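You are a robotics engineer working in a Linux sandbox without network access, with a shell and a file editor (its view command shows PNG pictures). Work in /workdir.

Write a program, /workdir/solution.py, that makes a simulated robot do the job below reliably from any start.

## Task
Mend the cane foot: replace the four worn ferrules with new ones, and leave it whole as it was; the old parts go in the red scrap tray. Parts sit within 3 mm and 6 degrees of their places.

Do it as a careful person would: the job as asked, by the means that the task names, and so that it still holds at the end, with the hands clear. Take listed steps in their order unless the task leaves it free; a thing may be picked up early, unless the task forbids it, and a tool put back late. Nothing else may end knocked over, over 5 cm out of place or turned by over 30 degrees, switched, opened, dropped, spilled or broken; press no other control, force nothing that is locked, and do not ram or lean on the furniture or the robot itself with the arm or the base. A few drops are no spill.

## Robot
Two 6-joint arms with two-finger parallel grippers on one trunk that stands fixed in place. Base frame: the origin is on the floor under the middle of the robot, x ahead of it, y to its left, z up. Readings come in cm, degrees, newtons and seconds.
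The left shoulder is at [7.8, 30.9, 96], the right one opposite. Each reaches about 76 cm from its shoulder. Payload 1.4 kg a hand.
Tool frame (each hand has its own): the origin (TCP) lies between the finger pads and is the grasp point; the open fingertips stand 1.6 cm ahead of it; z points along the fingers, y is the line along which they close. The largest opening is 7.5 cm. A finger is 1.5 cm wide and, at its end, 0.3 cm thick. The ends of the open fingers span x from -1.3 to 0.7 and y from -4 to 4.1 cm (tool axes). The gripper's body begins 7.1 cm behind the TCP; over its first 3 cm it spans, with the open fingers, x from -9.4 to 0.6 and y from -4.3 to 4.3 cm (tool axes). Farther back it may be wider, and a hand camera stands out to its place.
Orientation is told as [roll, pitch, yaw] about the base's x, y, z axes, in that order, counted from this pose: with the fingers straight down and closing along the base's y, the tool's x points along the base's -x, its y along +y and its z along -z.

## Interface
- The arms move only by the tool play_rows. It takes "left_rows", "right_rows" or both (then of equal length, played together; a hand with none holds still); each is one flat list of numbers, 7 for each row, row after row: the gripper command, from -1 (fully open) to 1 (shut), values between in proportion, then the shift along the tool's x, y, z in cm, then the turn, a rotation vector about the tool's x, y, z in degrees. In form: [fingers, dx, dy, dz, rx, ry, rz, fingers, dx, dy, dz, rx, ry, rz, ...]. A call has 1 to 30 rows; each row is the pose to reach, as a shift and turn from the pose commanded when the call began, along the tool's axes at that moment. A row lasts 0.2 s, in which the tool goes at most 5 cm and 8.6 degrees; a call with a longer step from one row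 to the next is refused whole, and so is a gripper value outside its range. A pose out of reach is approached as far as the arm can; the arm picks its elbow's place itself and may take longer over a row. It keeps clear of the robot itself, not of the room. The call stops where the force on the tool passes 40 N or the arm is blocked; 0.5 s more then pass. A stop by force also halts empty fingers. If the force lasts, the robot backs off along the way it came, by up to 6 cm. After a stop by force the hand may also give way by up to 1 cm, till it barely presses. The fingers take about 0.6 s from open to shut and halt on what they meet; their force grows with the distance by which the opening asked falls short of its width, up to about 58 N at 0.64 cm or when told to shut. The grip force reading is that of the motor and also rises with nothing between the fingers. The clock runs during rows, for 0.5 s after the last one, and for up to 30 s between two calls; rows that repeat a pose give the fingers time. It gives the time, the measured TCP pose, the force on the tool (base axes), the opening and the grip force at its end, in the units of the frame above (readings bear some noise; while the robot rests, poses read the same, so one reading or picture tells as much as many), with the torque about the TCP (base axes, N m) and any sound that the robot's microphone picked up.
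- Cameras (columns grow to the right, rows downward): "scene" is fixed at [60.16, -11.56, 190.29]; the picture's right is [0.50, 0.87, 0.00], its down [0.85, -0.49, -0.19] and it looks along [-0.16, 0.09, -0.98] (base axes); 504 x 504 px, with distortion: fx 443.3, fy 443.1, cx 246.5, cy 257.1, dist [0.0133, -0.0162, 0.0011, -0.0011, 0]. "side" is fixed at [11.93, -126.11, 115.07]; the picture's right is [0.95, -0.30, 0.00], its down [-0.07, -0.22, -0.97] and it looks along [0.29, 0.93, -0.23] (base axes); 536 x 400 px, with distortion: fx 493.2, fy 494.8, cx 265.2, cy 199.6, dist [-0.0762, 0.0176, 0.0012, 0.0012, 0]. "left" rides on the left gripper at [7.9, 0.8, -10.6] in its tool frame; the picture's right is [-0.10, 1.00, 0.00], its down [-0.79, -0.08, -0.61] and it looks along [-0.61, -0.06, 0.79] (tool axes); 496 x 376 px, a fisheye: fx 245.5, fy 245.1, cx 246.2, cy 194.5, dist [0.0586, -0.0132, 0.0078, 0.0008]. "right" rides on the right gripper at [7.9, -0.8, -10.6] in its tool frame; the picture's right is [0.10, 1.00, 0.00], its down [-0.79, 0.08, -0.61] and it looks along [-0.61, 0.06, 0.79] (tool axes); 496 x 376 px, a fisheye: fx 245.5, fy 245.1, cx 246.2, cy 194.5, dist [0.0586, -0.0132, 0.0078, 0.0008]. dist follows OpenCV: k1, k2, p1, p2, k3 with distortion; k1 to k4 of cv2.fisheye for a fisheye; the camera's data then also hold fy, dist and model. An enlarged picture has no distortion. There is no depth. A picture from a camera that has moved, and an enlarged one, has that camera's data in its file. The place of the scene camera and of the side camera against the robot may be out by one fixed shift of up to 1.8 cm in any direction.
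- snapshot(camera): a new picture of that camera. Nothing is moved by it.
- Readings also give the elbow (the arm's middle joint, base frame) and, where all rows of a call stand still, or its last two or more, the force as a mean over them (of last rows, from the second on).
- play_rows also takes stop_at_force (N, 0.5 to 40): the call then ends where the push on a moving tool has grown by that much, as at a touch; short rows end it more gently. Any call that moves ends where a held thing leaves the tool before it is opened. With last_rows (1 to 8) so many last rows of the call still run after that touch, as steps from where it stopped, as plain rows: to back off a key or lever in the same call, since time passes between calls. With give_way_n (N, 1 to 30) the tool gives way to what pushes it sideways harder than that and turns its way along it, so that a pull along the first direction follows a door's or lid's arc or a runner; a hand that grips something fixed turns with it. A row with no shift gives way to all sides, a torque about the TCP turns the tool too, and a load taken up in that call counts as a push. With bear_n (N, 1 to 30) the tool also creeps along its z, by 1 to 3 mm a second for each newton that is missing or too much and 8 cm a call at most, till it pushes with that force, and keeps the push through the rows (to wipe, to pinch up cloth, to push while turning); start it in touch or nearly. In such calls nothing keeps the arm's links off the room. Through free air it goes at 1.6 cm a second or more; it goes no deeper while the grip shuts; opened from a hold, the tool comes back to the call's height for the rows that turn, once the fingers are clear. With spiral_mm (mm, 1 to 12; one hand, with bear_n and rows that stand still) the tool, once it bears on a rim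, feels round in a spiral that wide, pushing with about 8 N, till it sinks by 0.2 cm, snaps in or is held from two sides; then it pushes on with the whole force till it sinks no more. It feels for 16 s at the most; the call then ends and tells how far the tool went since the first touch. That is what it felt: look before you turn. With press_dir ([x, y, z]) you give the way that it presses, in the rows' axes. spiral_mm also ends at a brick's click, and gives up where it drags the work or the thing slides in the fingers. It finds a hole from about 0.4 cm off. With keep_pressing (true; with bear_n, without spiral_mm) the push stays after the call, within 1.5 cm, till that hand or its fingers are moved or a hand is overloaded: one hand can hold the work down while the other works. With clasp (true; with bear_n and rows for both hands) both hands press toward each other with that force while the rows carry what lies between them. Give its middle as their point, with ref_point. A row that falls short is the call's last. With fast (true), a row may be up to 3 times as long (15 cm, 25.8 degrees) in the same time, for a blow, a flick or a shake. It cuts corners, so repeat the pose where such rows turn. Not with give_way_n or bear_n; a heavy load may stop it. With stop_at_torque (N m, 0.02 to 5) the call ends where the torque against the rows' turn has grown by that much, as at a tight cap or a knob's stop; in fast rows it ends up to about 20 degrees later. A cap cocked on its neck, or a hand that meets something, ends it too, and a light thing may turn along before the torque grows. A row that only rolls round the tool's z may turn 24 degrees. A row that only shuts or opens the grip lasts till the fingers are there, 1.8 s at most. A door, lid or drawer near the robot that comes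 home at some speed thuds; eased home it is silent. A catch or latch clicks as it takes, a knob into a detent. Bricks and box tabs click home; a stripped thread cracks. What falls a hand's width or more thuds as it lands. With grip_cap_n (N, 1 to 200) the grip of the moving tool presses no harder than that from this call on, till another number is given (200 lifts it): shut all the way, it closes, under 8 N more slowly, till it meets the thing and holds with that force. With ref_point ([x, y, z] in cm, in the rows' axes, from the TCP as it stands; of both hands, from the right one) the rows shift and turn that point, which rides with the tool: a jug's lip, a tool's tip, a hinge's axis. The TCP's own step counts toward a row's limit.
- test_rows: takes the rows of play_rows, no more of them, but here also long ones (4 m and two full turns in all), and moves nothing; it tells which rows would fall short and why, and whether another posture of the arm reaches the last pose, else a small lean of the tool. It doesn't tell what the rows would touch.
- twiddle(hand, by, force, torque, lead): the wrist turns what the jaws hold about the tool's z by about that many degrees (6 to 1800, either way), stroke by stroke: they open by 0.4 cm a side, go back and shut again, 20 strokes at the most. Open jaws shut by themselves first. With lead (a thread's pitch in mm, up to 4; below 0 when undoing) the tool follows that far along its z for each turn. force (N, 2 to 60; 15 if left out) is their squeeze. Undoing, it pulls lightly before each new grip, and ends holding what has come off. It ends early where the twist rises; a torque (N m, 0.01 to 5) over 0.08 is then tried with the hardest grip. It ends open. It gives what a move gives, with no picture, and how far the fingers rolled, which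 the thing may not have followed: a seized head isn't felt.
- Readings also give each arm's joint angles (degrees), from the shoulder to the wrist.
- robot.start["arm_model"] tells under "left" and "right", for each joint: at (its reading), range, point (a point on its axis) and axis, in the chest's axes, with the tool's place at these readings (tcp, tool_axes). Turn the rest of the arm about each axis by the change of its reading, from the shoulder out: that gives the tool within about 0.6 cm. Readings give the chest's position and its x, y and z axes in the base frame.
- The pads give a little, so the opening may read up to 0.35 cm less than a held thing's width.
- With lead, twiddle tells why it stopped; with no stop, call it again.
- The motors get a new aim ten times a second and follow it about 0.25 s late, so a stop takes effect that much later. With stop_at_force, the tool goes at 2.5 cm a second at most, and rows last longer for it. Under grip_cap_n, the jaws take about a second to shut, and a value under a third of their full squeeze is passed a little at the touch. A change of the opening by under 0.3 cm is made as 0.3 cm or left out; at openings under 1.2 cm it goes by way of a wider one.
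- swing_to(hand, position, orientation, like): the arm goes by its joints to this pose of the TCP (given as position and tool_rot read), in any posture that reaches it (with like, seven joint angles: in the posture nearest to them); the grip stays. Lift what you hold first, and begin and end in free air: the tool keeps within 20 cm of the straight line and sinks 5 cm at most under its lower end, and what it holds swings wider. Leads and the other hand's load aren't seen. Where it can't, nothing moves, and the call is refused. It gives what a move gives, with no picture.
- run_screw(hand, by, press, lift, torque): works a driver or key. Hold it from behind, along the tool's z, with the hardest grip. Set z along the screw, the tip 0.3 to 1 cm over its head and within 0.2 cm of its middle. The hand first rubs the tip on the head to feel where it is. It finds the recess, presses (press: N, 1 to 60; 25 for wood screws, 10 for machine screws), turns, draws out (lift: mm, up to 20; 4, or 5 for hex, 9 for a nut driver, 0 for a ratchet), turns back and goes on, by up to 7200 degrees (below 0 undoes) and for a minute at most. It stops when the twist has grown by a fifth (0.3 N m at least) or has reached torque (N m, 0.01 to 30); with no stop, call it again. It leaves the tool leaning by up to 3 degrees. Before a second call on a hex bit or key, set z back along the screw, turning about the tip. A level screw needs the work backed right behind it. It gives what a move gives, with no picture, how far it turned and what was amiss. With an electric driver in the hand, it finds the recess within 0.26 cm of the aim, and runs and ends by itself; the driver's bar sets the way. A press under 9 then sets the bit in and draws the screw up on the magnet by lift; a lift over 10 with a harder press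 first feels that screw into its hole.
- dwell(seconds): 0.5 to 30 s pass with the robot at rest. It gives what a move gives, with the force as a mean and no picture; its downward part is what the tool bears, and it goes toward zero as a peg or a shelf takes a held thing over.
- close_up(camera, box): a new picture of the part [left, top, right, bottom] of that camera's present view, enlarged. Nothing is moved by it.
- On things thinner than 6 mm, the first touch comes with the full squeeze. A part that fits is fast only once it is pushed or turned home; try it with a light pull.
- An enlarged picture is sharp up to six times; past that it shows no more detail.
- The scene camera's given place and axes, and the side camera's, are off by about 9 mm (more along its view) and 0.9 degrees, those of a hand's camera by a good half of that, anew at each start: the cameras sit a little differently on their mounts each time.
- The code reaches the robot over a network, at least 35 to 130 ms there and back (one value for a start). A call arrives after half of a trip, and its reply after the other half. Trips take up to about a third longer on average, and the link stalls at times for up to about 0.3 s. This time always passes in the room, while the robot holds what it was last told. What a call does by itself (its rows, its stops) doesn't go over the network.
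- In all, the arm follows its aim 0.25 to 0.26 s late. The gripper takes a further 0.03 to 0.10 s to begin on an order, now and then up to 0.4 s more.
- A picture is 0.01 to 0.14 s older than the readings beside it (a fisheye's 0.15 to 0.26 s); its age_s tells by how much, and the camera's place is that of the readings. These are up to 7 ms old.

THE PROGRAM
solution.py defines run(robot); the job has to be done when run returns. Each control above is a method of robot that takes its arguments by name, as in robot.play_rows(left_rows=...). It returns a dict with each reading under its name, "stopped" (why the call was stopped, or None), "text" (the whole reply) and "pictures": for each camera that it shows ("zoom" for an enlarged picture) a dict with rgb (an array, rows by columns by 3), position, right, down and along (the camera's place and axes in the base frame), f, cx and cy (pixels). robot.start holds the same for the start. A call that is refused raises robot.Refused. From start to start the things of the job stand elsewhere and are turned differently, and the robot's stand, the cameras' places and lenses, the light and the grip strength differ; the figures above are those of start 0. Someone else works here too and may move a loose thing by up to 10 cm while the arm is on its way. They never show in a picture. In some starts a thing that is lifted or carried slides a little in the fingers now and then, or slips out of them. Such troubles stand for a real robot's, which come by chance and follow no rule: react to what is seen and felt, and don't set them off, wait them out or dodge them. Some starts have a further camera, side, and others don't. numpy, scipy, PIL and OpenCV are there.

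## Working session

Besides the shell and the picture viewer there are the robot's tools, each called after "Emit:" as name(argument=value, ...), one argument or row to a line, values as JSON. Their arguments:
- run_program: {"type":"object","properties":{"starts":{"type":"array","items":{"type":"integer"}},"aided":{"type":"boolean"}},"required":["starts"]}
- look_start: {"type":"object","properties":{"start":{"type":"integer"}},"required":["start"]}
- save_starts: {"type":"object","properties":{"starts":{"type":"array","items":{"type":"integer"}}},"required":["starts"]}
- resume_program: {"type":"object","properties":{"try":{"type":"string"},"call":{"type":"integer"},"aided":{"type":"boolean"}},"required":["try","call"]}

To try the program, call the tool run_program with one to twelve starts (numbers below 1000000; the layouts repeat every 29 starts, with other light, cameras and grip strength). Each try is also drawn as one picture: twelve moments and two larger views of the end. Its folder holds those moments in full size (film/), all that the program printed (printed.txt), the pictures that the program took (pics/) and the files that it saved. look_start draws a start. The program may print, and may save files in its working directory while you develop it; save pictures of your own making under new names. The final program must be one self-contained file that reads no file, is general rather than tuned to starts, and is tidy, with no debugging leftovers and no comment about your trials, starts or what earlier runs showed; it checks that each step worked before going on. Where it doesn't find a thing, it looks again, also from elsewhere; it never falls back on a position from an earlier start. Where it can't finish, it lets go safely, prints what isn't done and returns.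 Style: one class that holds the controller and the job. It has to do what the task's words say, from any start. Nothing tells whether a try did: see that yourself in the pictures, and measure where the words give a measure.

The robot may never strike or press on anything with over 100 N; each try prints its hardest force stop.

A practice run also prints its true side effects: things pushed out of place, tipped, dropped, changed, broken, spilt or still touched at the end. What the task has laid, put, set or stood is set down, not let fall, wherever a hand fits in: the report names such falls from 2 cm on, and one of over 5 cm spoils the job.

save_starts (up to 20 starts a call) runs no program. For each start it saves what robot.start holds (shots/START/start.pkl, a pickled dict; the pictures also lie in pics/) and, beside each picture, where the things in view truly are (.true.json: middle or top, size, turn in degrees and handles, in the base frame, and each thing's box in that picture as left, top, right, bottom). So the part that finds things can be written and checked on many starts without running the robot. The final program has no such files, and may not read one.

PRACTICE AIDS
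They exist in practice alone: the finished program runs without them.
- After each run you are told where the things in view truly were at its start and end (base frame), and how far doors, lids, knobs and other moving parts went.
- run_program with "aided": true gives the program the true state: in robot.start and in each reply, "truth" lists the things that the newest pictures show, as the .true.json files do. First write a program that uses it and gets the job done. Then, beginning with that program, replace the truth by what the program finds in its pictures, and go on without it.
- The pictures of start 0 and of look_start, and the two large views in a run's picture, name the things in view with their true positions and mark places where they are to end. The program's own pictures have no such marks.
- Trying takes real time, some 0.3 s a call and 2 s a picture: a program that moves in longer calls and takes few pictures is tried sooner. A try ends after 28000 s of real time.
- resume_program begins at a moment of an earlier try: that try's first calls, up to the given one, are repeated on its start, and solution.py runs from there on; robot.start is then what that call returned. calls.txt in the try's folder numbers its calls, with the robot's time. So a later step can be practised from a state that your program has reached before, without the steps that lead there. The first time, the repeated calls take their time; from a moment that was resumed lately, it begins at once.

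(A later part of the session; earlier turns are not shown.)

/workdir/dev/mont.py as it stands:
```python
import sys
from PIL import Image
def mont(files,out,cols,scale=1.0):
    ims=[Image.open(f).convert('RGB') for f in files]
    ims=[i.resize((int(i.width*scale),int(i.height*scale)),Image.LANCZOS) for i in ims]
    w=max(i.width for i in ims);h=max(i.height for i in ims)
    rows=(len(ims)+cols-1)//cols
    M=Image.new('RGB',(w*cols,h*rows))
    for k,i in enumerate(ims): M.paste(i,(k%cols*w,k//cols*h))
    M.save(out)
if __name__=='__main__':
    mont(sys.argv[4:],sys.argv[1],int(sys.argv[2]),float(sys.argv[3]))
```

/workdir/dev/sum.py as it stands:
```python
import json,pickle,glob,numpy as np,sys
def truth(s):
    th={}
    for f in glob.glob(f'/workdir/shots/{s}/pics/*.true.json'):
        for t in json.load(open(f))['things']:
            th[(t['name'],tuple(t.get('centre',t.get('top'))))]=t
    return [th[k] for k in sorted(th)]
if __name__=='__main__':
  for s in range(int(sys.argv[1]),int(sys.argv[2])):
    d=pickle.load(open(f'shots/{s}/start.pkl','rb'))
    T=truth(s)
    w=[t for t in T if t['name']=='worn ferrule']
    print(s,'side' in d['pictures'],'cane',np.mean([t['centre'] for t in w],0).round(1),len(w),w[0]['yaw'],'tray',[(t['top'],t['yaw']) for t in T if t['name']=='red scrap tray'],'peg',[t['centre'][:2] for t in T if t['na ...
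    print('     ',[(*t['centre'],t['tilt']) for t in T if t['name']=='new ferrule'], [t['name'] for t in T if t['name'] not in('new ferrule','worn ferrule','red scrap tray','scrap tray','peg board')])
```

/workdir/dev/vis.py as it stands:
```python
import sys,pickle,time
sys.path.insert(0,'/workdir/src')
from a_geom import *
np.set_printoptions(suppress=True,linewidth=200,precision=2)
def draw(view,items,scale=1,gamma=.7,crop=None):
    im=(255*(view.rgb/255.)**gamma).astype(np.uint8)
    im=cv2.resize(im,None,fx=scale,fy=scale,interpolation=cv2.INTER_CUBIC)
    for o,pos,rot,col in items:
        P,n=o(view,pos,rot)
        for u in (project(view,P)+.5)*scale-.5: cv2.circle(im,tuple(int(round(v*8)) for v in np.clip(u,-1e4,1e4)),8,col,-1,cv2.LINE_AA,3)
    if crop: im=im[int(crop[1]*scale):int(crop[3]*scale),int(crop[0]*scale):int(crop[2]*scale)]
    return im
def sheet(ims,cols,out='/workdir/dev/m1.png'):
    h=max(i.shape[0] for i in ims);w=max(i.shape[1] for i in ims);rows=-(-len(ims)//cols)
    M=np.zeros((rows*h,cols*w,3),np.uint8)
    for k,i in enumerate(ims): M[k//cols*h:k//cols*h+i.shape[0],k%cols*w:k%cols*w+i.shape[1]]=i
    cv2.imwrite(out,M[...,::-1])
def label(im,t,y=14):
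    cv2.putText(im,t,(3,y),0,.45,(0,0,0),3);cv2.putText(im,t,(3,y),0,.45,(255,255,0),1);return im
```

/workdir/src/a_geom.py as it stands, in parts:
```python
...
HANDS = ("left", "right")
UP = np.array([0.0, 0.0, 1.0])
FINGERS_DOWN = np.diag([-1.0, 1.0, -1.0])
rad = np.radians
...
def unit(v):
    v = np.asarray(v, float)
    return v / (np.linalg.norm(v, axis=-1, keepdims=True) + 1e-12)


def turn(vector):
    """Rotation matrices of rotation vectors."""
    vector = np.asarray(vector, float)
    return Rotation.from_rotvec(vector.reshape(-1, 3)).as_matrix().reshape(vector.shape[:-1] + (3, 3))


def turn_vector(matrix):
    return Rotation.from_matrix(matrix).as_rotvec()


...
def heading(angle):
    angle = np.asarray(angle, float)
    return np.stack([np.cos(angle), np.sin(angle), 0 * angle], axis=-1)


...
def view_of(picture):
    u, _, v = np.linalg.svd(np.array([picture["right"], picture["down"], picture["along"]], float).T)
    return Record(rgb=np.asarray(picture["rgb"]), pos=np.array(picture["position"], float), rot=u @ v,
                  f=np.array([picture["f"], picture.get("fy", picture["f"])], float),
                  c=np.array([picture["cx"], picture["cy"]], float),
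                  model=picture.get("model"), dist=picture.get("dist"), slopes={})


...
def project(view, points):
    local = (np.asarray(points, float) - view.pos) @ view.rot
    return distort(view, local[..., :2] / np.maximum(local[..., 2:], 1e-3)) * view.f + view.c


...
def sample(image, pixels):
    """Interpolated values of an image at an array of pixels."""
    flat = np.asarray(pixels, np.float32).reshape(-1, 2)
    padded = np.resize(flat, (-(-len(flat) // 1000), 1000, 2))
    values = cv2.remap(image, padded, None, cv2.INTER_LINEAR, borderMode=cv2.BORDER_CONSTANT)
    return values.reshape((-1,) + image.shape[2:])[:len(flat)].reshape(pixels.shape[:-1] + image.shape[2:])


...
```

```bash
cd /workdir; python dev/mont.py dev/m1.png 3 0.9 runs/005_start0/pics/005_right.png runs/005_start0/pics/006_zoom.png runs/005_start0/pics/032_right.png runs/005_start0/pics/033_zoom.png runs/004_start0/pics/132_right.png runs/004_start0/pics/139_right.png runs/004_start0/pics/007_right.png runs/004_start0/pics/123_zoom.png runs/004_start0/pics/130_zoom.png; cat dev/e2.py; tail -40 runs/006_start0/printed.txt | cut -c1-200
```

```text
def run(robot):
    b=B(robot)
    h='right'
    b.line(h,(33,-31.5,100),tool(0,50),hold=1)
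    b.line(h,(39.5,-31.5,91),tool(0,55),hold=1)
    b.line(h,(39.5,-31.7,84.5),tool(0,55),hold=1); b.show(h); b.snap(h); b.snap(h,[190,90,290,190])
    b.line(h,(42.6,-31.7,84.0),tool(0,55),step=1,hold=1); b.show(h); b.snap(h,[190,100,310,220]); b.snap('side',[240,200,330,290]);b.snap('scene',[100,275,190,365])
    b.line(h,b.cmd[h][0],g=1,hold=4); b.show(h,'shut'); b.snap(h,[190,100,310,220])
    for i in range(16):
        r=b.line(h,b.cmd[h][0]+[0,0,.5],hold=1); b.show(h,'pull'); print(r['text'].split('\n')[-1] if 'sound' in r['text'] else '',[t for t in r['truth'] if t['name']=='worn ferrule'][2])
    b.snap(h);b.snap(h,[170,40,330,200]); b.snap('side',[230,190,330,290]);b.snap('scene',[100,275,190,365])
    b.save()
   (array([ 42.7, -31.6,  87.3]), 4) [0.1, -0.2, 3.4] 0.34
   (array([ 42.6, -31.5,  86.9]), 3) [-0.8, 0.8, 4.7] 0.37
   (array([ 42.6, -31.5,  86.3]), 4) [-0.5, 0.4, 4.6] 0.3
   (array([ 42.6, -31.5,  86. ]), 4) [-2.0, -0.1, 5.5] 0.38
   (array([ 42.4, -31.5,  87.7]), 0) [-1.6, 0.0, 2.1] -0.01 []
   (array([ 42.7, -31.5,  87.4]), 1) [-1.6, -0.3, 2.7] 0.15 []
   (array([ 42.9, -31.5,  87.3]), 1) [-0.5, -0.1, 3.3] 0.45 []
   (array([ 43.3, -31.6,  87.2]), 2) [-1.6, -0.4, 4.8] 0.8 []
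   (array([ 43.6, -31.6,  87.3]), 3) [-3.7, -1.1, 7.2] 1.18 []
   (array([ 43.8, -31.6,  87.3]), 4) [-5.1, -0.2, 9.6] 1.62 []
   (array([ 44. , -31.6,  87.3]), 4) [-5.5, 0.4, 11.3] 2.05 []
   (array([ 44.3, -31.6,  86.7]), 4) [0.9, -0.3, 4.6] 1.87 []
   (array([ 44.4, -31.6,  86.3]), 4) [2.2, -0.5, 4.3] 1.92 []
   (array([ 44.5, -31.6,  85.8]), 4) [1.8, -0.1, 4.8] 1.89 []
   (array([ 44.5, -31.6,  85.4]), 4) [2.1, -0.2, 5.5] 1.97 []
   (array([ 44.6, -31.6,  85.1]), 5) [2.0, 0.0, 5.0] 2.14 []
   (array([ 44.6, -31.6,  84.7]), 5) [1.7, 0.7, 5.0] 2.12 []
   (array([ 44.7, -31.6,  84.5]), 5) [0.2, 0.0, 7.6] 2.34 []
   (array([ 45. , -31.6,  84.3]), 6) [0.8, 0.2, 6.3] 2.58 []
   (array([ 45. , -31.7,  83.7]), 6) [2.1, 0.5, 4.4] 2.45 []
t: 160.7
left_position: [27.9, 44.09, 101.7]
left_tool_rot: [0.5, 0.3, 0.6]
left_force: [0.1, -0.3, 0.6]
left_wrist_torque: [-0.01, 0.01, 0.02]
left_gripper_width: 7.49
left_finger_force: 0.1
left_joint angles: [-27.9, 6.3, 0.0, 89.6, 84.2, 90.6, -27.3]
left_elbow: [10.28, 32.3, 122.19]
right_position: [44.29, -31.69, 82.55]
right_tool_rot: [-0.3, -58.6, 0.3]
right_force: [2.1, 0.5, 4.4]
right_wrist_torque: [0.02, 0.18, 0.0]
right_gripper_width: 3.04
right_finger_force: 57.8
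right_joint angles: [-3.6, 15.4, 0.0, 152.2, -46.2, 87.1, -2.0]
right_elbow: [14.97, -30.6, 121.5]
right joints allow a turn about the tool's z of: [120.0, -120.0]
chest position: [-0.01, 0.0, 96.01]
chest axes: [[1.0, 0.0, -0.0001], [0.0, 1.0, 0.0], [0.0001, 0.0, 1.0]]
```

View /workdir/dev/m1.png

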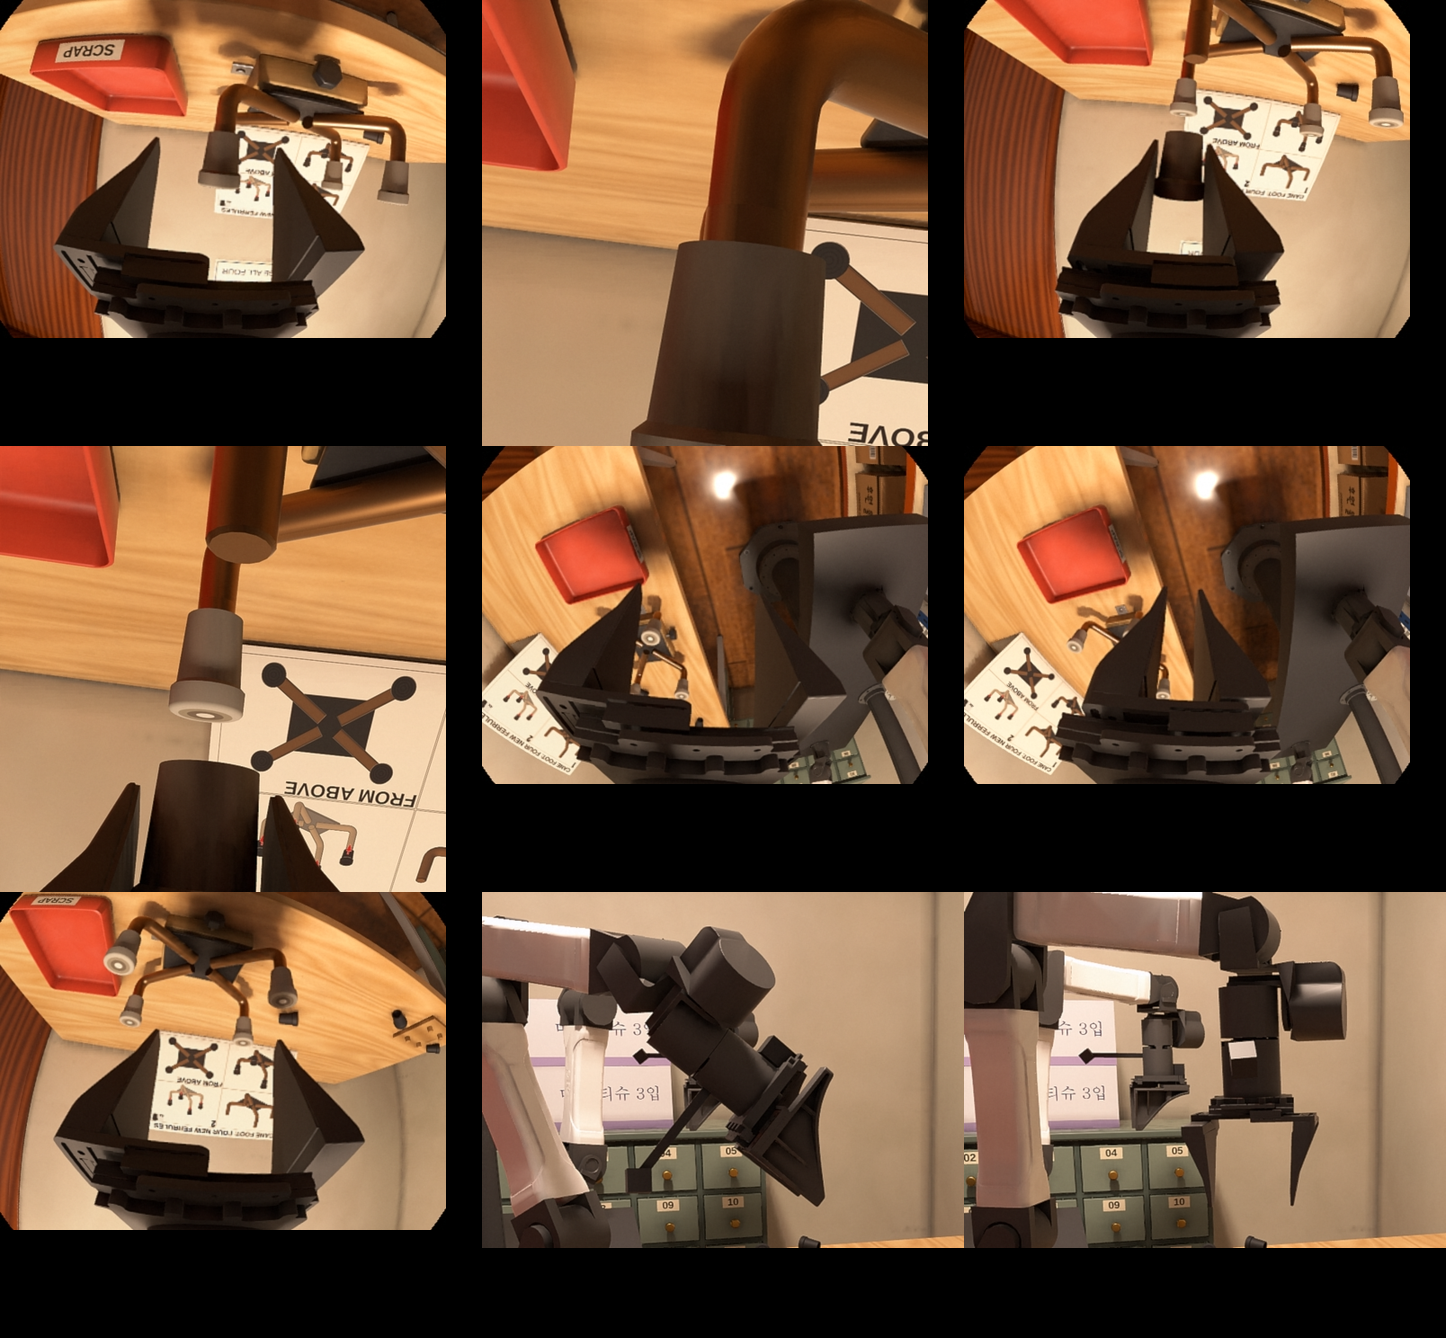

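```bash
cd /workdir; python - <<'E'
import pickle,numpy as np
np.set_printoptions(suppress=True,linewidth=200,precision=3)
d=pickle.load(open('shots/0/start.pkl','rb'))
print([k for k in d])
for h in('left','right'):
    m=d['arm_model'][h]
    for k in m: print(h,k,m[k])
print({k:(v if k!='rgb' else v.shape) for k,v in d['pictures']['right'].items()})
for s in range(0,40,3):
    d=pickle.load(open(f'shots/{s}/start.pkl','rb'));print(s,d['chest position'],d['left_position'],d['left_tool_rot'],d['right_position'],d['right_tool_rot'],d['pictures']['scene']['position'],d['pictures']['scene']['f'],d['pictures']['scene']['rgb'].shape,d['pictures']['left']['rgb'].shape,d['pictures']['left']['f'])
E
cat dev/a7.py | head -60
```

```text
['stopped', 'text', 't', 'left_position', 'left_tool_rot', 'left_force', 'left_wrist_torque', 'left_gripper_width', 'left_finger_force', 'left_joint angles', 'left_elbow', 'right_position', 'right_tool_rot', 'right_force', 'right_wrist_torque', 'right_gripper_width', 'right_finger_force', 'right_joint angles', 'right_elbow', 'chest position', 'chest axes', 'pictures', 'arm_model']
left at [-27.93, 6.28, 0.0, 89.57, 84.19, 90.6, -27.34]
left range [[-148.0, 173.0], [-88.0, 118.0], [0.0, 0.0], [2.0, 175.0], [-88.0, 88.0], [2.0, 178.0], [-118.0, 118.0]]
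left point [[6.0, 30.0, -4.09], [7.77, 30.93, 0.0], [7.77, 30.93, 0.0], [10.32, 32.29, 26.24], [32.39, 43.99, 29.71], [35.88, 45.84, 22.31], [32.37, 44.02, 18.78]]
left axis [[0.0, 0.0, -1.0], [-0.4684, 0.8835, 0.0], [0.0, 0.0, 0.0], [-0.4684, 0.8835, 0.0], [-0.4684, 0.8835, 0.0], [0.8835, 0.4684, -0.0007], [0.0055, -0.0089, 0.9999]]
left slides [False, False, False, False, False, False, False]
left tcp [27.89, 44.09, 5.71]
left tool_axes [[-0.9999, -0.0104, 0.0054], [-0.0103, 0.9999, 0.0089], [-0.0055, 0.0089, -0.9999]]
right at [-38.48, 5.5, 0.0, 89.1, 85.19, 90.35, -38.0]
right range [[-148.0, 173.0], [-88.0, 118.0], [0.0, 0.0], [2.0, 175.0], [-88.0, 88.0], [2.0, 178.0], [-118.0, 118.0]]
right point [[6.0, -30.0, -4.09], [7.57, -31.24, 0.0], [7.57, -31.24, 0.0], [9.55, -32.82, 26.28], [29.04, -48.31, 30.3], [32.15, -50.79, 22.91], [29.06, -48.36, 19.37]]
right axis [[0.0, 0.0, 1.0], [0.6223, 0.7828, 0.0], [0.0, 0.0, 0.0], [0.6223, 0.7828, 0.0], [0.6223, 0.7828, 0.0], [-0.7828, 0.6223, -0.0038], [-0.0008, -0.0071, -1.0]]
right slides [False, False, False, False, False, False, False]
right tcp [24.65, -48.41, 6.27]
right tool_axes [[-1.0, 0.0083, 0.0007], [0.0083, 0.9999, -0.0071], [-0.0008, -0.0071, -1.0]]
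{'position': array([ 16.65, -49.12, 112.92]), 'right': array([-0.09 ,  0.996, -0.007]), 'down': array([0.788, 0.075, 0.611]), 'along': array([ 0.609,  0.049, -0.791]), 'f': 245.5, 'cx': 246.2, 'cy': 194.5, 'fy': 245.1, 'dist': array([ 0.059, -0.013,  0.008,  0.001]), 'model': 'fisheye', 'age_s': 0.236, 'rgb': (376, 496, 3)}
0 [-0.02, 0.0, 96.01] [27.89, 44.08, 101.7] [0.5, 0.3, 0.6] [24.65, -48.39, 102.27] [-0.4, 0.0, -0.5] [ 60.16 -11.56 190.29] 443.3 (504, 504, 3) (376, 496, 3) 245.5
3 [-0.01, 0.02, 96.01] [30.63, 29.76, 101.74] [-0.6, -0.3, -0.8] [30.99, -24.3, 101.91] [0.6, 0.3, 0.3] [ 22.77 -28.43 184.74] 522.1 (504, 504, 3) (376, 496, 3) 245.5
6 [-0.0, 0.0, 95.99] [27.72, 43.92, 101.79] [0.2, 0.5, 0.6] [28.66, -16.91, 101.95] [0.5, 0.2, 0.6] [ 56.05   0.2  190.17] 385.0 (504, 504, 3) (376, 496, 3) 245.5
9 [0.0, -0.01, 95.99] [28.41, 43.25, 101.82] [0.3, 0.1, 0.6] [32.11, -22.9, 101.93] [0.5, 0.1, 0.2] [ 24.29  17.58 182.61] 460.5 (504, 504, 3) (376, 496, 3) 245.5
12 [0.0, -0.01, 95.99] [26.49, 5.86, 102.13] [-0.8, 0.0, -0.6] [27.85, -18.11, 101.84] [0.5, 0.5, 0.6] [ 28.09 -31.87 182.77] 538.4 (504, 504, 3) (376, 496, 3) 245.5
15 [0.02, 0.0, 95.99] [27.23, 34.65, 101.85] [0.5, 0.2, -0.8] [39.72, -30.4, 88.31] [-0.7, -0.1, 0.3] [ 41.02 -15.31 183.73] 553.2 (504, 504, 3) (376, 496, 3) 245.5
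18 [0.01, -0.0, 95.99] [27.73, 44.45, 101.78] [0.4, 0.0, 0.5] [24.68, -47.86, 101.63] [-0.7, 0.2, -0.7] [ 17.41  21.17 181.99] 516.9 (504, 504, 3) (376, 496, 3) 245.5
21 [0.01, -0.02, 96.0] [25.14, 47.76, 101.59] [0.5, 0.5, 0.5] [27.1, -44.66, 101.61] [-0.3, 0.7, -0.7] [ -2.72  -8.17 219.02] 665.4 (504, 504, 3) (376, 496, 3) 245.5
24 [-0.0, -0.01, 96.01] [27.38, 44.72, 101.76] [0.0, -0.1, 0.6] [25.36, -47.7, 101.66] [-0.4, 0.2, -0.6] [ 23.53   4.51 186.59] 430.9 (504, 504, 3) (376, 496, 3) 245.5
27 [-0.01, -0.0, 95.99] [27.72, 43.8, 101.73] [-0.1, 0.6, 0.4] [28.4, -17.26, 101.91] [0.6, 0.2, 0.6] [ 23.48  -7.18 181.78] 408.7 (504, 504, 3) (376, 496, 3) 245.5
30 [0.0, 0.01, 95.98] [24.81, 48.24, 101.63] [0.7, 0.3, 0.7] [27.54, -44.38, 101.6] [-0.5, 0.7, -0.7] [ -3.76  12.9  217.83] 530.5 (504, 504, 3) (376, 496, 3) 245.5
33 [-0.01, 0.01, 95.98] [26.88, 29.13, 101.9] [0.5, 0.0, -0.3] [39.71, -30.07, 88.22] [-0.6, 0.0, 0.8] [ 55.46  41.47 188.56] 460.9 (504, 504, 3) (376, 496, 3) 245.5
36 [0.01, 0.02, 96.0] [25.93, 8.7, 101.96] [0.1, -0.4, -0.7] [28.94, -17.18, 102.26] [0.0, -1.0, 0.3] [ 44.35  26.31 179.66] 462.5 (504, 504, 3) (376, 496, 3) 245.5
39 [-0.0, -0.0, 96.0] [26.82, 46.06, 101.63] [0.5, 0.3, 0.5] [28.81, -16.65, 101.96] [0.6, 0.1, 0.6] [ 58.55  -8.78 186.68] 466.3 (504, 504, 3) (376, 496, 3) 245.5
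from vis import *
data=[]
for s in range(40):
    d=pickle.load(open(f'/workdir/shots/{s}/start.pkl','rb'))
    for h in HANDS:
        v=view_of(d['pictures'][h]);p=np.array(d[h+'_position']);R=Rotation.from_euler('xyz',d[h+'_tool_rot'],degrees=True).as_matrix()@FINGERS_DOWN
        v.pos=(v.pos-p)@R;v.rot=R.T@v.rot;data.append((s,h,v,d[h+'_gripper_width']/2))
print(np.mean([v.pos for s,h,v,g in data if h=='left'],0),np.mean([v.pos for s,h,v,g in data if h=='right'],0),np.std([v.pos for s,h,v,g in data if h=='right'],0))
# vertices: x, offset from pad face, z ; from the inner root over the tip to the outer root
V=np.array([(-4.5,0,-3.8),(-2.9,0,-1.7),(-1.2,0,.4),(-.1,0,1.6),(.55,0,1.3),(.55,.3,1.3),(.7,.6,-.5),(.7,1.0,-2.2),(.7,1.7,-3.8)],float)
def lines(V,g):
    a=V+[0,g,0];b=a*[1,-1,1]
    return [a,b[::-1]]
poses={}
for it in range(4):
    res=[]
    for s,h,v,g in data:
        o=line_outline(lines(V,g))
        if it in(0,2): 
            r=fit_outline(v,o,np.zeros(3),np.eye(3),.4,rad(.5),'black',tries=2);poses[s,h]=r
        r=poses[s,h]
    # joint refinement of vertices
    obs=[]
    for s,h,v,g in data:
        r=poses[s,h]
        if r.score<.5: continue
        sm=cv2.GaussianBlur(v.rgb.astype(np.float32),(0,0),.8)
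        for sg in(1,-1):
            for k in range(len(V)-1):
                for f in np.linspace(.15,.85,4):
                    P=lambda f:r.pos+r.rot@((V[k]*(1-f)+V[k+1]*f+[0,g,0])*[1,sg,1])
                    u=project(v,P(f));n=unit((project(v,P(f+.01))-u)[::-1]*[1,-1])*sg
                    off=np.arange(-4,4.1,.25);ln=u+off[:,None]*n
                    sl=(sample(sm,ln+.5*n)-sample(sm,ln-.5*n)).sum(1)
                    j=sl.argmax()
                    if sl[j]>35 and 0<j<len(off)-1: obs.append((data.index((s,h,v,g)) if False else 2*s+(h=='right'),sg,k,f,ln[j],n))
    idx=np.array([o[0] for o in obs]);sg=np.array([o[1] for o in obs]);K=np.array([o[2] for o in obs]);f=np.array([o[3] for o in obs])[:,None];U=np.array([o[4] for o in obs]);N=np.array([o[5] for o in obs])
    free=[(0,0),(1,0),(2,0),(3,0),(4,2),(5,1),(5,2),(6,1),(7,1),(8,1)]
    from scipy.sparse import lil_matrix
    def mk(x):
        W=V.copy()
        for (a,b),y in zip(free,x): W[a,b]+=y
        return W
    def fun(x):
        W=mk(x[:10]);T=x[10:].reshape(-1,6);out=np.zeros(len(obs))
        X=(W[K]*(1-f)+W[K+1]*f+[0,3.745,0]);X[:,1]*=sg
        X=T[idx,:3]+np.einsum('nij,nj->ni',turn(T[idx,3:]),X)
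        for hh in (0,1):
            m=idx%2==hh
            cp=np.array([d[2].pos for d in data])[idx[m]];cr=np.array([d[2].rot for d in data])[idx[m]]
            l=np.einsum('ni,nij->nj',X[m]-cp,cr);v=data[hh][2]
            out[m]=np.sum((distort(v,l[:,:2]/l[:,2:])*v.f+v.c-U[m])*N[m],1)
        return np.r_[out,(T/np.r_[.4,.4,.4,.01,.01,.01]).ravel()*.5]
    x0=np.r_[np.zeros(10),np.concatenate([np.r_[poses[s,h].pos,turn_vector(poses[s,h].rot)] for s,h,v,g in data])]
    S=lil_matrix((len(obs)+480,490));S[:len(obs),:10]=1
    for j in range(6): S[np.arange(len(obs)),10+6*idx+j]=1
    S[len(obs)+np.arange(480),10+np.arange(480)]=1
    r=least_squares(fun,x0,jac_sparsity=S,loss='soft_l1',f_scale=.7,x_scale='jac',max_nfev=25)
    V=mk(r.x[:10]);T=r.x[10:].reshape(-1,6)
    for (s,h,v,g),t in zip(data,T): poses[s,h].pos=t[:3];poses[s,h].rot=turn(t[3:])
```

```bash
cd /workdir; cat > src/b_arm.py <<'E'
from a_geom import *


# ---------------------------------------------------------------- the arms
# Joint vectors: bearing, upper arm's rise, elbow, wrist pitch, wrist yaw, wrist roll.

FINGERS_AHEAD = np.array([[0.0, 0, 1], [0, 1, 0], [-1, 0, 0]])


def read_pose(reading, hand):
    rot = Rotation.from_euler("xyz", reading[hand + "_tool_rot"], degrees=True).as_matrix() @ FINGERS_DOWN
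    return np.array(reading[hand + "_position"], float), rot


def arm_geometry(start, hand):
    """Link lengths and joint limits, from the robot's own model."""
    model = start["arm_model"][hand]
    real = np.linalg.norm(model["axis"], axis=1) > 0.5
    axes = unit(np.array(model["axis"])[real])
    points = np.array(model["point"])[real] + start["chest position"]
    tcp = np.array(model["tcp"]) + start["chest position"]
    rot = Rotation.from_matrix(np.array(model["tool_axes"]).T).as_matrix()
    ahead = unit((points[3] - points[0]) * [1, 1, 0])
    wrist = points[4] + axes[4] * (axes[4] @ (points[5] - points[4]))
    chain = [(p - points[0]) @ ahead + 1j * p[2] for p in (*points[1:4], wrist)]
    arm = Record(base=points[0] * [1, 1, 0], shoulder=chain[0], links=np.abs(np.diff(chain)),
                 wrist=(wrist - tcp) @ rot, limits=np.tile([[-9.0], [9.0]], 6))
    joints = inverse(arm, tcp, rot)[0]
    signs = np.sign(np.sum(axes * jacobian(arm, joints)[3:].T, axis=1))
    travel = rad(np.array(model["range"])[real] - np.array(model["at"])[real, None])
    arm.limits = np.sort(joints + signs * travel.T, axis=0)
    return arm


def skeleton(arm, joints):
    """The shoulder, elbow, pitch joint and wrist centre."""
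    steps = arm.links * np.exp(1j * np.cumsum(joints[..., 1:4], axis=-1))
    chain = arm.shoulder + np.concatenate([0 * steps[..., :1], np.cumsum(steps, axis=-1)], axis=-1)
    return arm.base + chain.real[..., None] * heading(joints[..., :1]) + chain.imag[..., None] * UP


def forward(arm, joints):
    angles = np.stack([-joints[..., 1:4].sum(axis=-1), joints[..., 4], joints[..., 5]], axis=-1)
    rot = turn(joints[..., :1] * UP) @ Rotation.from_euler("YZX", angles).as_matrix() @ FINGERS_AHEAD
    return skeleton(arm, joints)[..., 3, :] - rot @ arm.wrist, rot


def inverse(arm, pos, rot):
    """The joints for tool poses, and how far they are from the nearest limit (below zero: out of reach)."""
    wrist = pos + rot @ arm.wrist - arm.base
    bearing = np.arctan2(wrist[..., 1], wrist[..., 0])
    m = turn(-bearing[..., None] * UP) @ rot @ FINGERS_AHEAD.T
    pitch = np.arctan2(m[..., 2, 0], m[..., 0, 0])
    yaw, roll = np.arcsin(np.clip(m[..., 1, 0], -1, 1)), np.arctan2(-m[..., 1, 2], m[..., 1, 1])
    upper, fore, neck = arm.links
    span = np.hypot(wrist[..., 0], wrist[..., 1]) + 1j * wrist[..., 2] - neck * np.exp(1j * pitch) - arm.shoulder
    elbow = -np.arccos(np.clip((np.abs(span) ** 2 - upper ** 2 - fore ** 2) / (2 * upper * fore), -1, 0.995))
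    rise = np.angle(span / (upper + fore * np.exp(1j * elbow)))
    joints = np.stack([bearing, rise, elbow, pitch - rise - elbow, yaw, roll], axis=-1)
    margin = np.minimum(joints - arm.limits[0], arm.limits[1] - joints).min(axis=-1)
    return joints, np.minimum(margin, rad(4) * (upper + fore - 0.5 - np.abs(span)))


def jacobian(arm, joints):
    pos, rot = forward(arm, joints)
    nudged_pos, nudged_rot = forward(arm, joints + 1e-4 * np.eye(6))
    return np.vstack([(nudged_pos - pos).T, turn_vector(nudged_rot @ rot.T).T]) / 1e-4
E
cat > dev/b1.py <<'E'
from vis import *
from b_arm import *
d=pickle.load(open('/workdir/shots/0/start.pkl','rb'))
A={h:arm_geometry(d,h) for h in HANDS}
for h in HANDS: a=A[h];print(a.base,a.shoulder,a.links,a.wrist,np.degrees(a.limits),np.degrees(inverse(a,*read_pose(d,h))[0]))
for run in('004','005','006'):
    L=pickle.load(open(f'/workdir/runs/{run}_start0/log.pkl','rb'))
    rows=[];prev=None
    for e in L:
        if e[0]!='play' or e[1]!='right': continue
        a=A['right'];qc=inverse(a,*e[2])[0];q=inverse(a,*read_pose(e[3],'right'))[0]
        p,R=forward(a,q);assert np.allclose(p,e[3]['right_position'],atol=.3)
        qr=np.array(e[3]['right_joint angles'])[[0,1,3,4,5,6]]
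        if prev is not None: rows.append(np.r_[np.degrees(q),np.degrees(q-prev),np.degrees(qc-q),np.degrees(q)*[1,-1,-1,-1,1,1]-qr])
        prev=q
    rows=np.array(rows);print(run,len(rows),'offs sd',rows[:,18:].std(0))
    for j in range(6):
        up=rows[:,6+j]>.4;dn=rows[:,6+j]<-.4
        f=lambda m:np.percentile(rows[m,12+j],[15,50,85]) if m.sum() else None
        print('  j',j,'up',up.sum(),f(up),'down',dn.sum(),f(dn))
    if run=='004': print(rows[:22,:18])
E
cd dev; python b1.py
```

```text
[ 5.98 30.    0.  ] (1.9994364071565667+96.01j) [26.4  25.22  7.4 ] [ -4.41   0.   -16.63] [[-173.    -28.01 -161.23 -101.76  -88.   -118.  ]
 [ 148.    177.99   11.77   74.24   88.    118.  ]] [ 27.9   83.69 -75.82 -97.91   0.58  27.3 ]
[  5.98 -30.     0.  ] (2.000615851812069+96.01j) [26.4  25.22  7.41] [ -4.4   -0.01 -16.63] [[-148.01  -28.02 -161.21 -101.77  -88.   -118.01]
 [ 172.99  177.98   11.79   74.23   88.    117.99]] [-38.45  84.5  -75.35 -98.91  -0.32 -37.95]
004 103 offs sd [ 0.05  0.05  0.05  0.05 10.87  0.04]
  j 0 up 9 [0.14 0.48 0.51] down 8 [-0.31 -0.2   0.07]
  j 1 up 8 [0.59 0.82 0.97] down 10 [-0.92 -0.78 -0.27]
  j 2 up 10 [0.71 1.02 1.62] down 7 [-0.69 -0.57 -0.5 ]
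  j 3 up 6 [0.59 1.14 1.44] down 8 [-1.39 -1.17 -0.74]
  j 4 up 6 [0.12 0.65 0.95] down 5 [-1.4  -0.62 -0.37]
  j 5 up 6 [0.49 0.85 1.15] down 9 [-0.97 -0.55 -0.27]
[[  10.88   90.5   -91.56  -70.33    0.02    0.84   11.08    9.04  -13.77   24.24   -0.07    1.53    0.48    1.     -0.64    1.04   -0.48    0.44]
 [  14.38   97.89 -107.15  -47.6    -2.19    3.5     3.5     7.39  -15.58   22.73   -2.21    2.66    0.51    0.97   -0.56    1.35   -0.62    0.51]
 [  -9.07  113.54 -127.57  -31.09   20.78  -18.81  -23.45   15.65  -20.42   16.51   22.97  -22.31   -0.25    0.78   -0.22    0.66    1.25   -1.03]
 [  37.68  102.26 -119.23  -33.42  -33.28   34.22   46.74  -11.28    8.35   -2.33  -54.05   53.03    0.12   -0.9     1.62   -1.66   -1.3     1.11]
 [   2.12   75.63  -71.33  -86.88    6.91  -46.67  -35.56  -26.63   47.9   -53.46   40.19  -80.89   -0.31   -0.93    1.23   -1.01    0.53   -1.09]
 [  14.28   72.2   -66.49  -89.05   -7.66   53.26   12.16   -3.43    4.84   -2.17  -14.57   99.93    0.19   -0.8     0.72   -0.73   -0.47    0.79]
 [  -4.09  105.33 -133.8    -7.89    3.17   -1.89  -18.37   33.13  -67.31   81.16   10.83  -55.15    0.33    0.66   -0.59    1.23   -0.09   -0.27]
 [  21.46  120.27 -138.85  -17.02  -16.67   12.08   25.55   14.94   -5.05   -9.13  -19.84   13.97    0.99    0.41   -0.57   -1.39   -1.56    1.26]
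 [   0.2   113.85 -112.44  -50.72   -0.76    0.53  -21.26   -6.42   26.42  -33.7    15.91  -11.54   -0.22   -0.98    1.62   -1.33    0.77   -0.55]
 [   0.08  113.4  -112.16  -51.04   -0.18    0.21   -0.13   -0.45    0.28   -0.32    0.58   -0.32   -0.09   -0.76    1.48   -0.92    0.19   -0.23]
 [   0.08  113.17 -111.93  -51.14   -0.18    0.21   -0.     -0.23    0.23   -0.1     0.     -0.     -0.09   -0.76    1.39   -0.72    0.19   -0.23]
 [   0.02  112.9  -111.43  -51.27   -0.14    0.17   -0.05   -0.27    0.5    -0.13    0.03   -0.04   -0.04   -0.72    1.03   -0.51    0.16   -0.18]
 [   0.07  112.27 -111.12  -51.25   -0.18    0.21    0.05   -0.63    0.32    0.01   -0.03    0.04   -0.09   -0.32    0.85   -0.43    0.19   -0.22]
 [   0.05  112.33 -111.18  -51.15   -0.16    0.19   -0.03    0.06   -0.06    0.1     0.02   -0.02   -0.07   -0.62    1.06   -0.44    0.17   -0.2 ]
 [   0.07  112.2  -111.14  -51.16   -0.18    0.21    0.03   -0.13    0.04   -0.     -0.02    0.02   -0.09   -0.72    1.16   -0.34    0.19   -0.22]
 [   0.12  111.49 -110.55  -51.24   -0.21    0.25    0.05   -0.71    0.6    -0.09   -0.03    0.04   -0.14   -0.24    0.71   -0.17    0.22   -0.26]
 [   0.1   111.33 -110.31  -51.32   -0.19    0.23   -0.03   -0.16    0.24   -0.07    0.02   -0.02   -0.12   -0.31    0.62   -0.01    0.2    -0.24]
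 [   0.12  111.33 -110.29  -51.34   -0.21    0.25    0.03   -0.      0.02   -0.02   -0.02    0.02   -0.14   -0.07    0.45   -0.07    0.22   -0.26]
 [   0.1   111.41 -110.39  -51.23   -0.19    0.23   -0.03    0.09   -0.1     0.11    0.02   -0.02   -0.12    0.07    0.41   -0.28    0.2    -0.24]
 [   0.12  111.39 -110.35  -51.24   -0.21    0.25    0.03   -0.02    0.04   -0.01   -0.02    0.02   -0.14    0.32    0.23   -0.35    0.22   -0.26]
 [   0.1   111.41 -110.36  -51.25   -0.19    0.23   -0.03    0.02   -0.01   -0.01    0.02   -0.02   -0.12    0.53    0.1    -0.43    0.2    -0.24]
 [   0.18  111.41 -110.34  -51.27   -0.24    0.29    0.08   -0.      0.02   -0.02   -0.05    0.06   -0.19    0.76   -0.06   -0.5     0.25   -0.3 ]]
005 20 offs sd [0.04 0.03 0.06 0.07 0.33 0.04]
  j 0 up 2 [0.5  0.55 0.6 ] down 0 None
  j 1 up 12 [0.52 0.76 0.92] down 3 [-0.34 -0.29 -0.03]
  j 2 up 13 [0.88 1.09 1.17] down 2 [-0.95 -0.67 -0.4 ]
  j 3 up 3 [0.6  0.9  1.87] down 15 [-1.15 -0.87 -0.6 ]
  j 4 up 1 [-0.97 -0.97 -0.97] down 1 [-0.47 -0.47 -0.47]
  j 5 up 1 [0.7 0.7 0.7] down 0 None
006 112 offs sd [0.04 0.05 0.05 0.08 0.5  0.04]
  j 0 up 1 [0.09 0.09 0.09] down 1 [0.12 0.12 0.12]
  j 1 up 9 [0.56 0.67 0.74] down 72 [-1.93 -1.13 -0.8 ]
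  j 2 up 8 [1.01 1.19 1.21] down 20 [-0.67 -0.53 -0.33]
  j 3 up 73 [-0.37  1.34  1.72] down 10 [-0.81 -0.73 -0.55]
  j 4 up 1 [0.01 0.01 0.01] down 1 [-0.16 -0.16 -0.16]
  j 5 up 0 None down 0 None
```

```bash
cd /workdir; cat > dev/b2.py <<'E'
from vis import *
ims=[]
for s in map(int,sys.argv[1:]):
    d=pickle.load(open(f'/workdir/shots/{s}/start.pkl','rb'));v=view_of(d['pictures']['scene'])
    X,Y=np.meshgrid(np.arange(85,-5,-1/3),np.arange(80,-85,-1/3),indexing='ij')
    ims.append(label(sample(v.rgb,project(v,np.dstack([X,Y,0*X+74]))),str(s)))
sheet(ims,3)
E
cd dev; python b2.py 1 3 4 9 11 12 15 16 18 21 24 27 28 30 33
```

```text
(no output)
```

View /workdir/dev/m1.png

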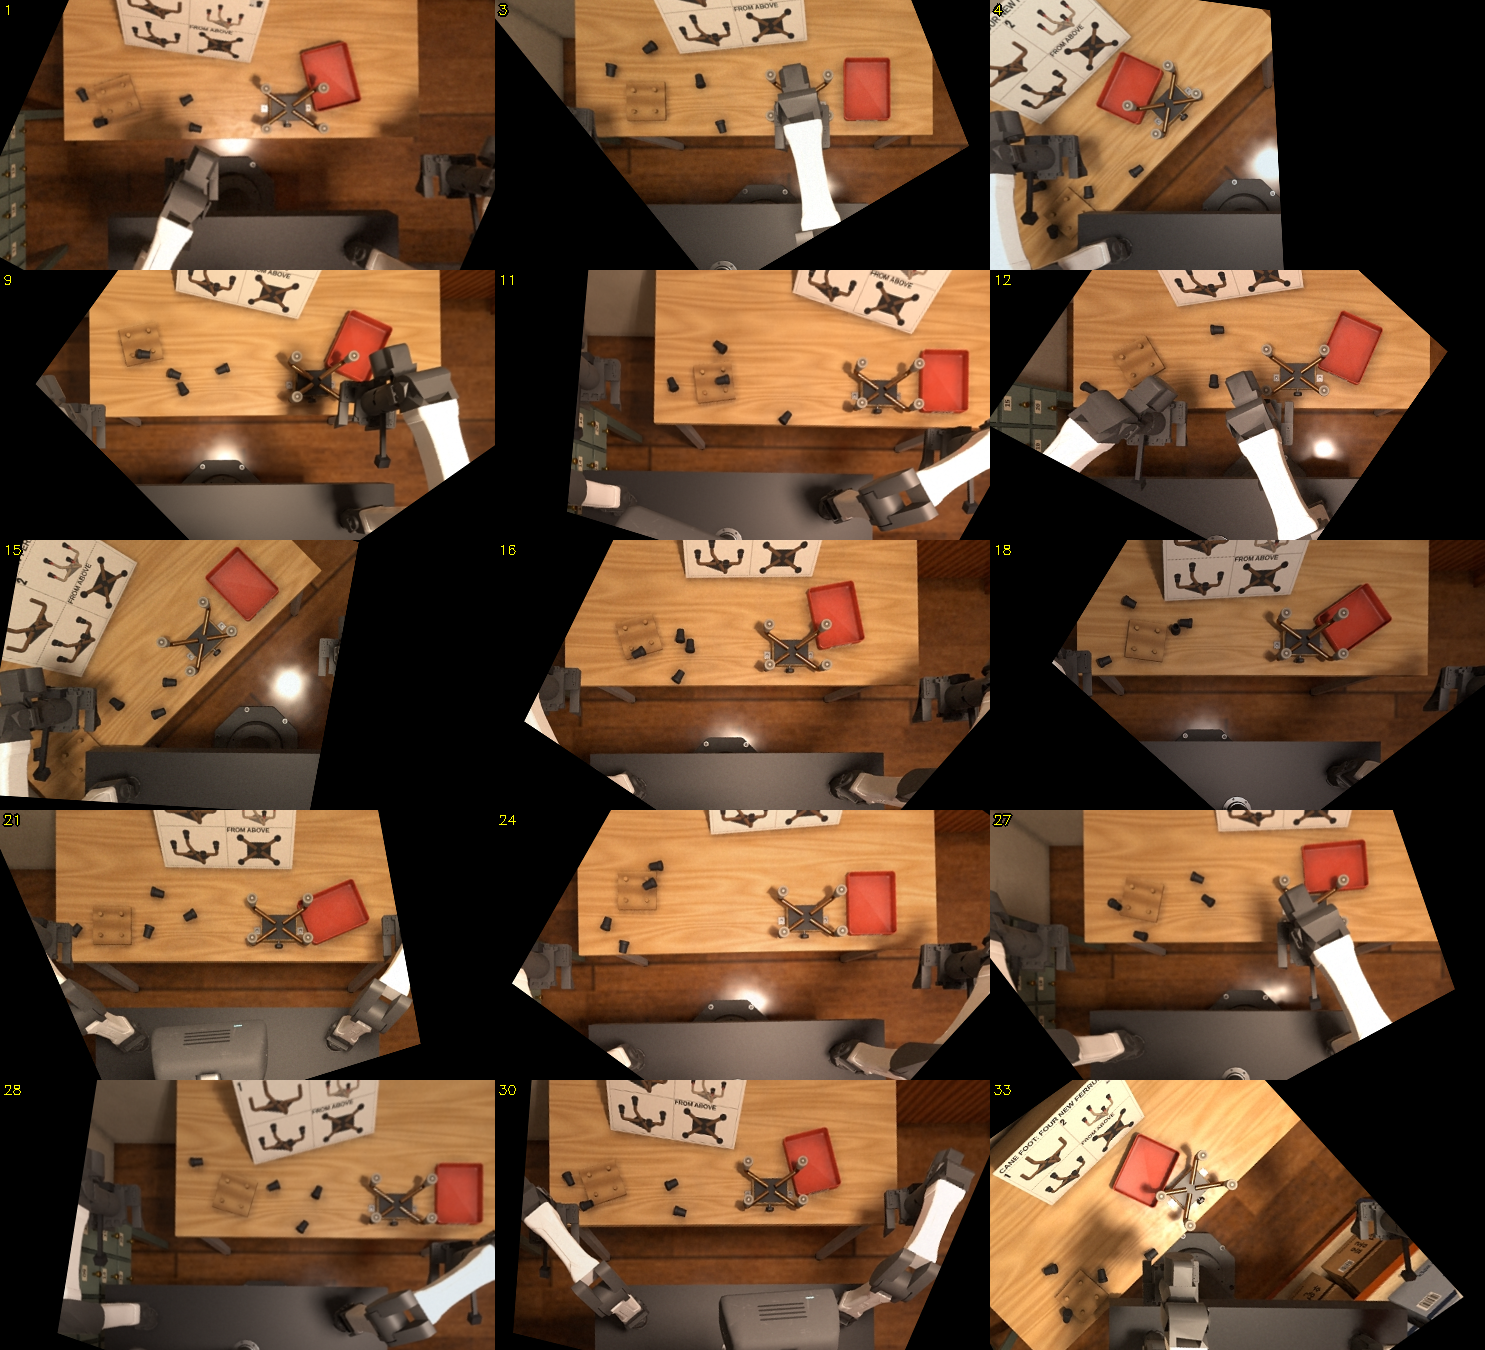

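```bash
cd /workdir/dev; cat > b3.py <<'E'
from vis import *
import json
from sum import truth
def feats(rgb):
    f=np.log(np.asarray(rgb,np.float32)+10);return np.stack([f.mean(-1),f[...,0]-f[...,1],f[...,1]-f[...,2]],-1)
out={k:[] for k in('wood','red','worn','black','floor','board')}
for s in range(40):
    d=pickle.load(open(f'/workdir/shots/{s}/start.pkl','rb'));v=view_of(d['pictures']['scene'])
    T=json.load(open(f'/workdir/shots/{s}/pics/000_scene.true.json'))['things']
    if s==0: print(T[0],[t for t in T if t['name']=='peg board'])
    F=feats(cv2.blur(v.rgb,(3,3)))
    for t in T:
        k={'red scrap tray':'red','worn ferrule':'worn','new ferrule':'black','peg board':'board'}.get(t['name'])
        b=t.get('box')
        if k and b:
            u=np.array([(b[0]+b[2])/2,(b[1]+b[3])/2]); out[k].append(sample(F,u[None])[0])
    if s%29 not in(4,15):
        out['wood'].append(np.median(sample(F,project(v,np.array([[55,y,74] for y in range(-10,40,2)]))),0))
        out['floor'].append(np.median(sample(F,project(v,np.array([[25,y,74] for y in range(-40,40,2)]))),0))
for k in out: print(k,len(out[k]),np.percentile(out[k],[0,5,50,95,100],axis=0).T.tolist().__repr__() and np.percentile(out[k],[0,5,50,95,100],axis=0).T.ravel())
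E
python b3.py; cd ..; python - <<'E'
import cv2,numpy as np
a=cv2.imread('runs/004_start0/pics/007_right.png')[0:170,110:390];b=cv2.imread('runs/005_start0/pics/005_right.png')[10:200,170:450];c=cv2.imread('runs/005_start0/pics/009_zoom.png');d=cv2.imread('runs/005_start0/pics/010_zoom.png')
from dev.vis import sheet
sheet([x[...,::-1] for x in(cv2.resize(a,None,fx=2,fy=2),cv2.resize(b,None,fx=2,fy=2),c,d)],2)
E
```

```text
{'name': 'new ferrule', 'centre': [47.9, 19.8, 75.4], 'size': [3.2, 3.2, 4.0], 'yaw': 174.0, 'tilt': 82, 'foot_top_z': [73.0, 77.8], 'box': [329, 235, 346, 248]} [{'name': 'peg board', 'centre': [48.9, 34.3, 75.3], 'size': [12.5, 12.5, 2.6], 'yaw': -91.0, 'tilt': 0, 'foot_top_z': [74.0, 76.6], 'box': [353, 190, 418, 251]}]
wood 37 [4.6  4.76 4.96 5.17 5.26 0.23 0.29 0.34 0.38 0.39 0.33 0.41 0.5  0.53 0.54]Traceback (most recent call last):
  File "/workdir/dev/b3.py", line 20, in <module>
    for k in out: print(k,len(out[k]),np.percentile(out[k],[0,5,50,95,100],axis=0).T.tolist().__repr__() and np.percentile(out[k],[0,5,50,95,100],axis=0).T.ravel())
                                      ~~~~~~~~~~~~~^^^^^^^^^^^^^^^^^^^^^^^^^^^^^^^
    return _quantile_unchecked(
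        a, q, axis, out, overwrite_input, method, keepdims, weights)
    return _ureduce(a,
                    func=_quantile_ureduce_func,
    ...<5 lines>...
                    overwrite_input=overwrite_input,
                    method=method)
    r = func(a, **kwargs)
    result = _quantile(arr,
                       quantiles=q,
    ...<2 lines>...
                       out=out,
                       weights=wgt)
    slices_having_nans = np.isnan(arr[-1, ...])
                                  ~~~^^^^^^^^^
IndexError: index -1 is out of bounds for axis 0 with size 0
```

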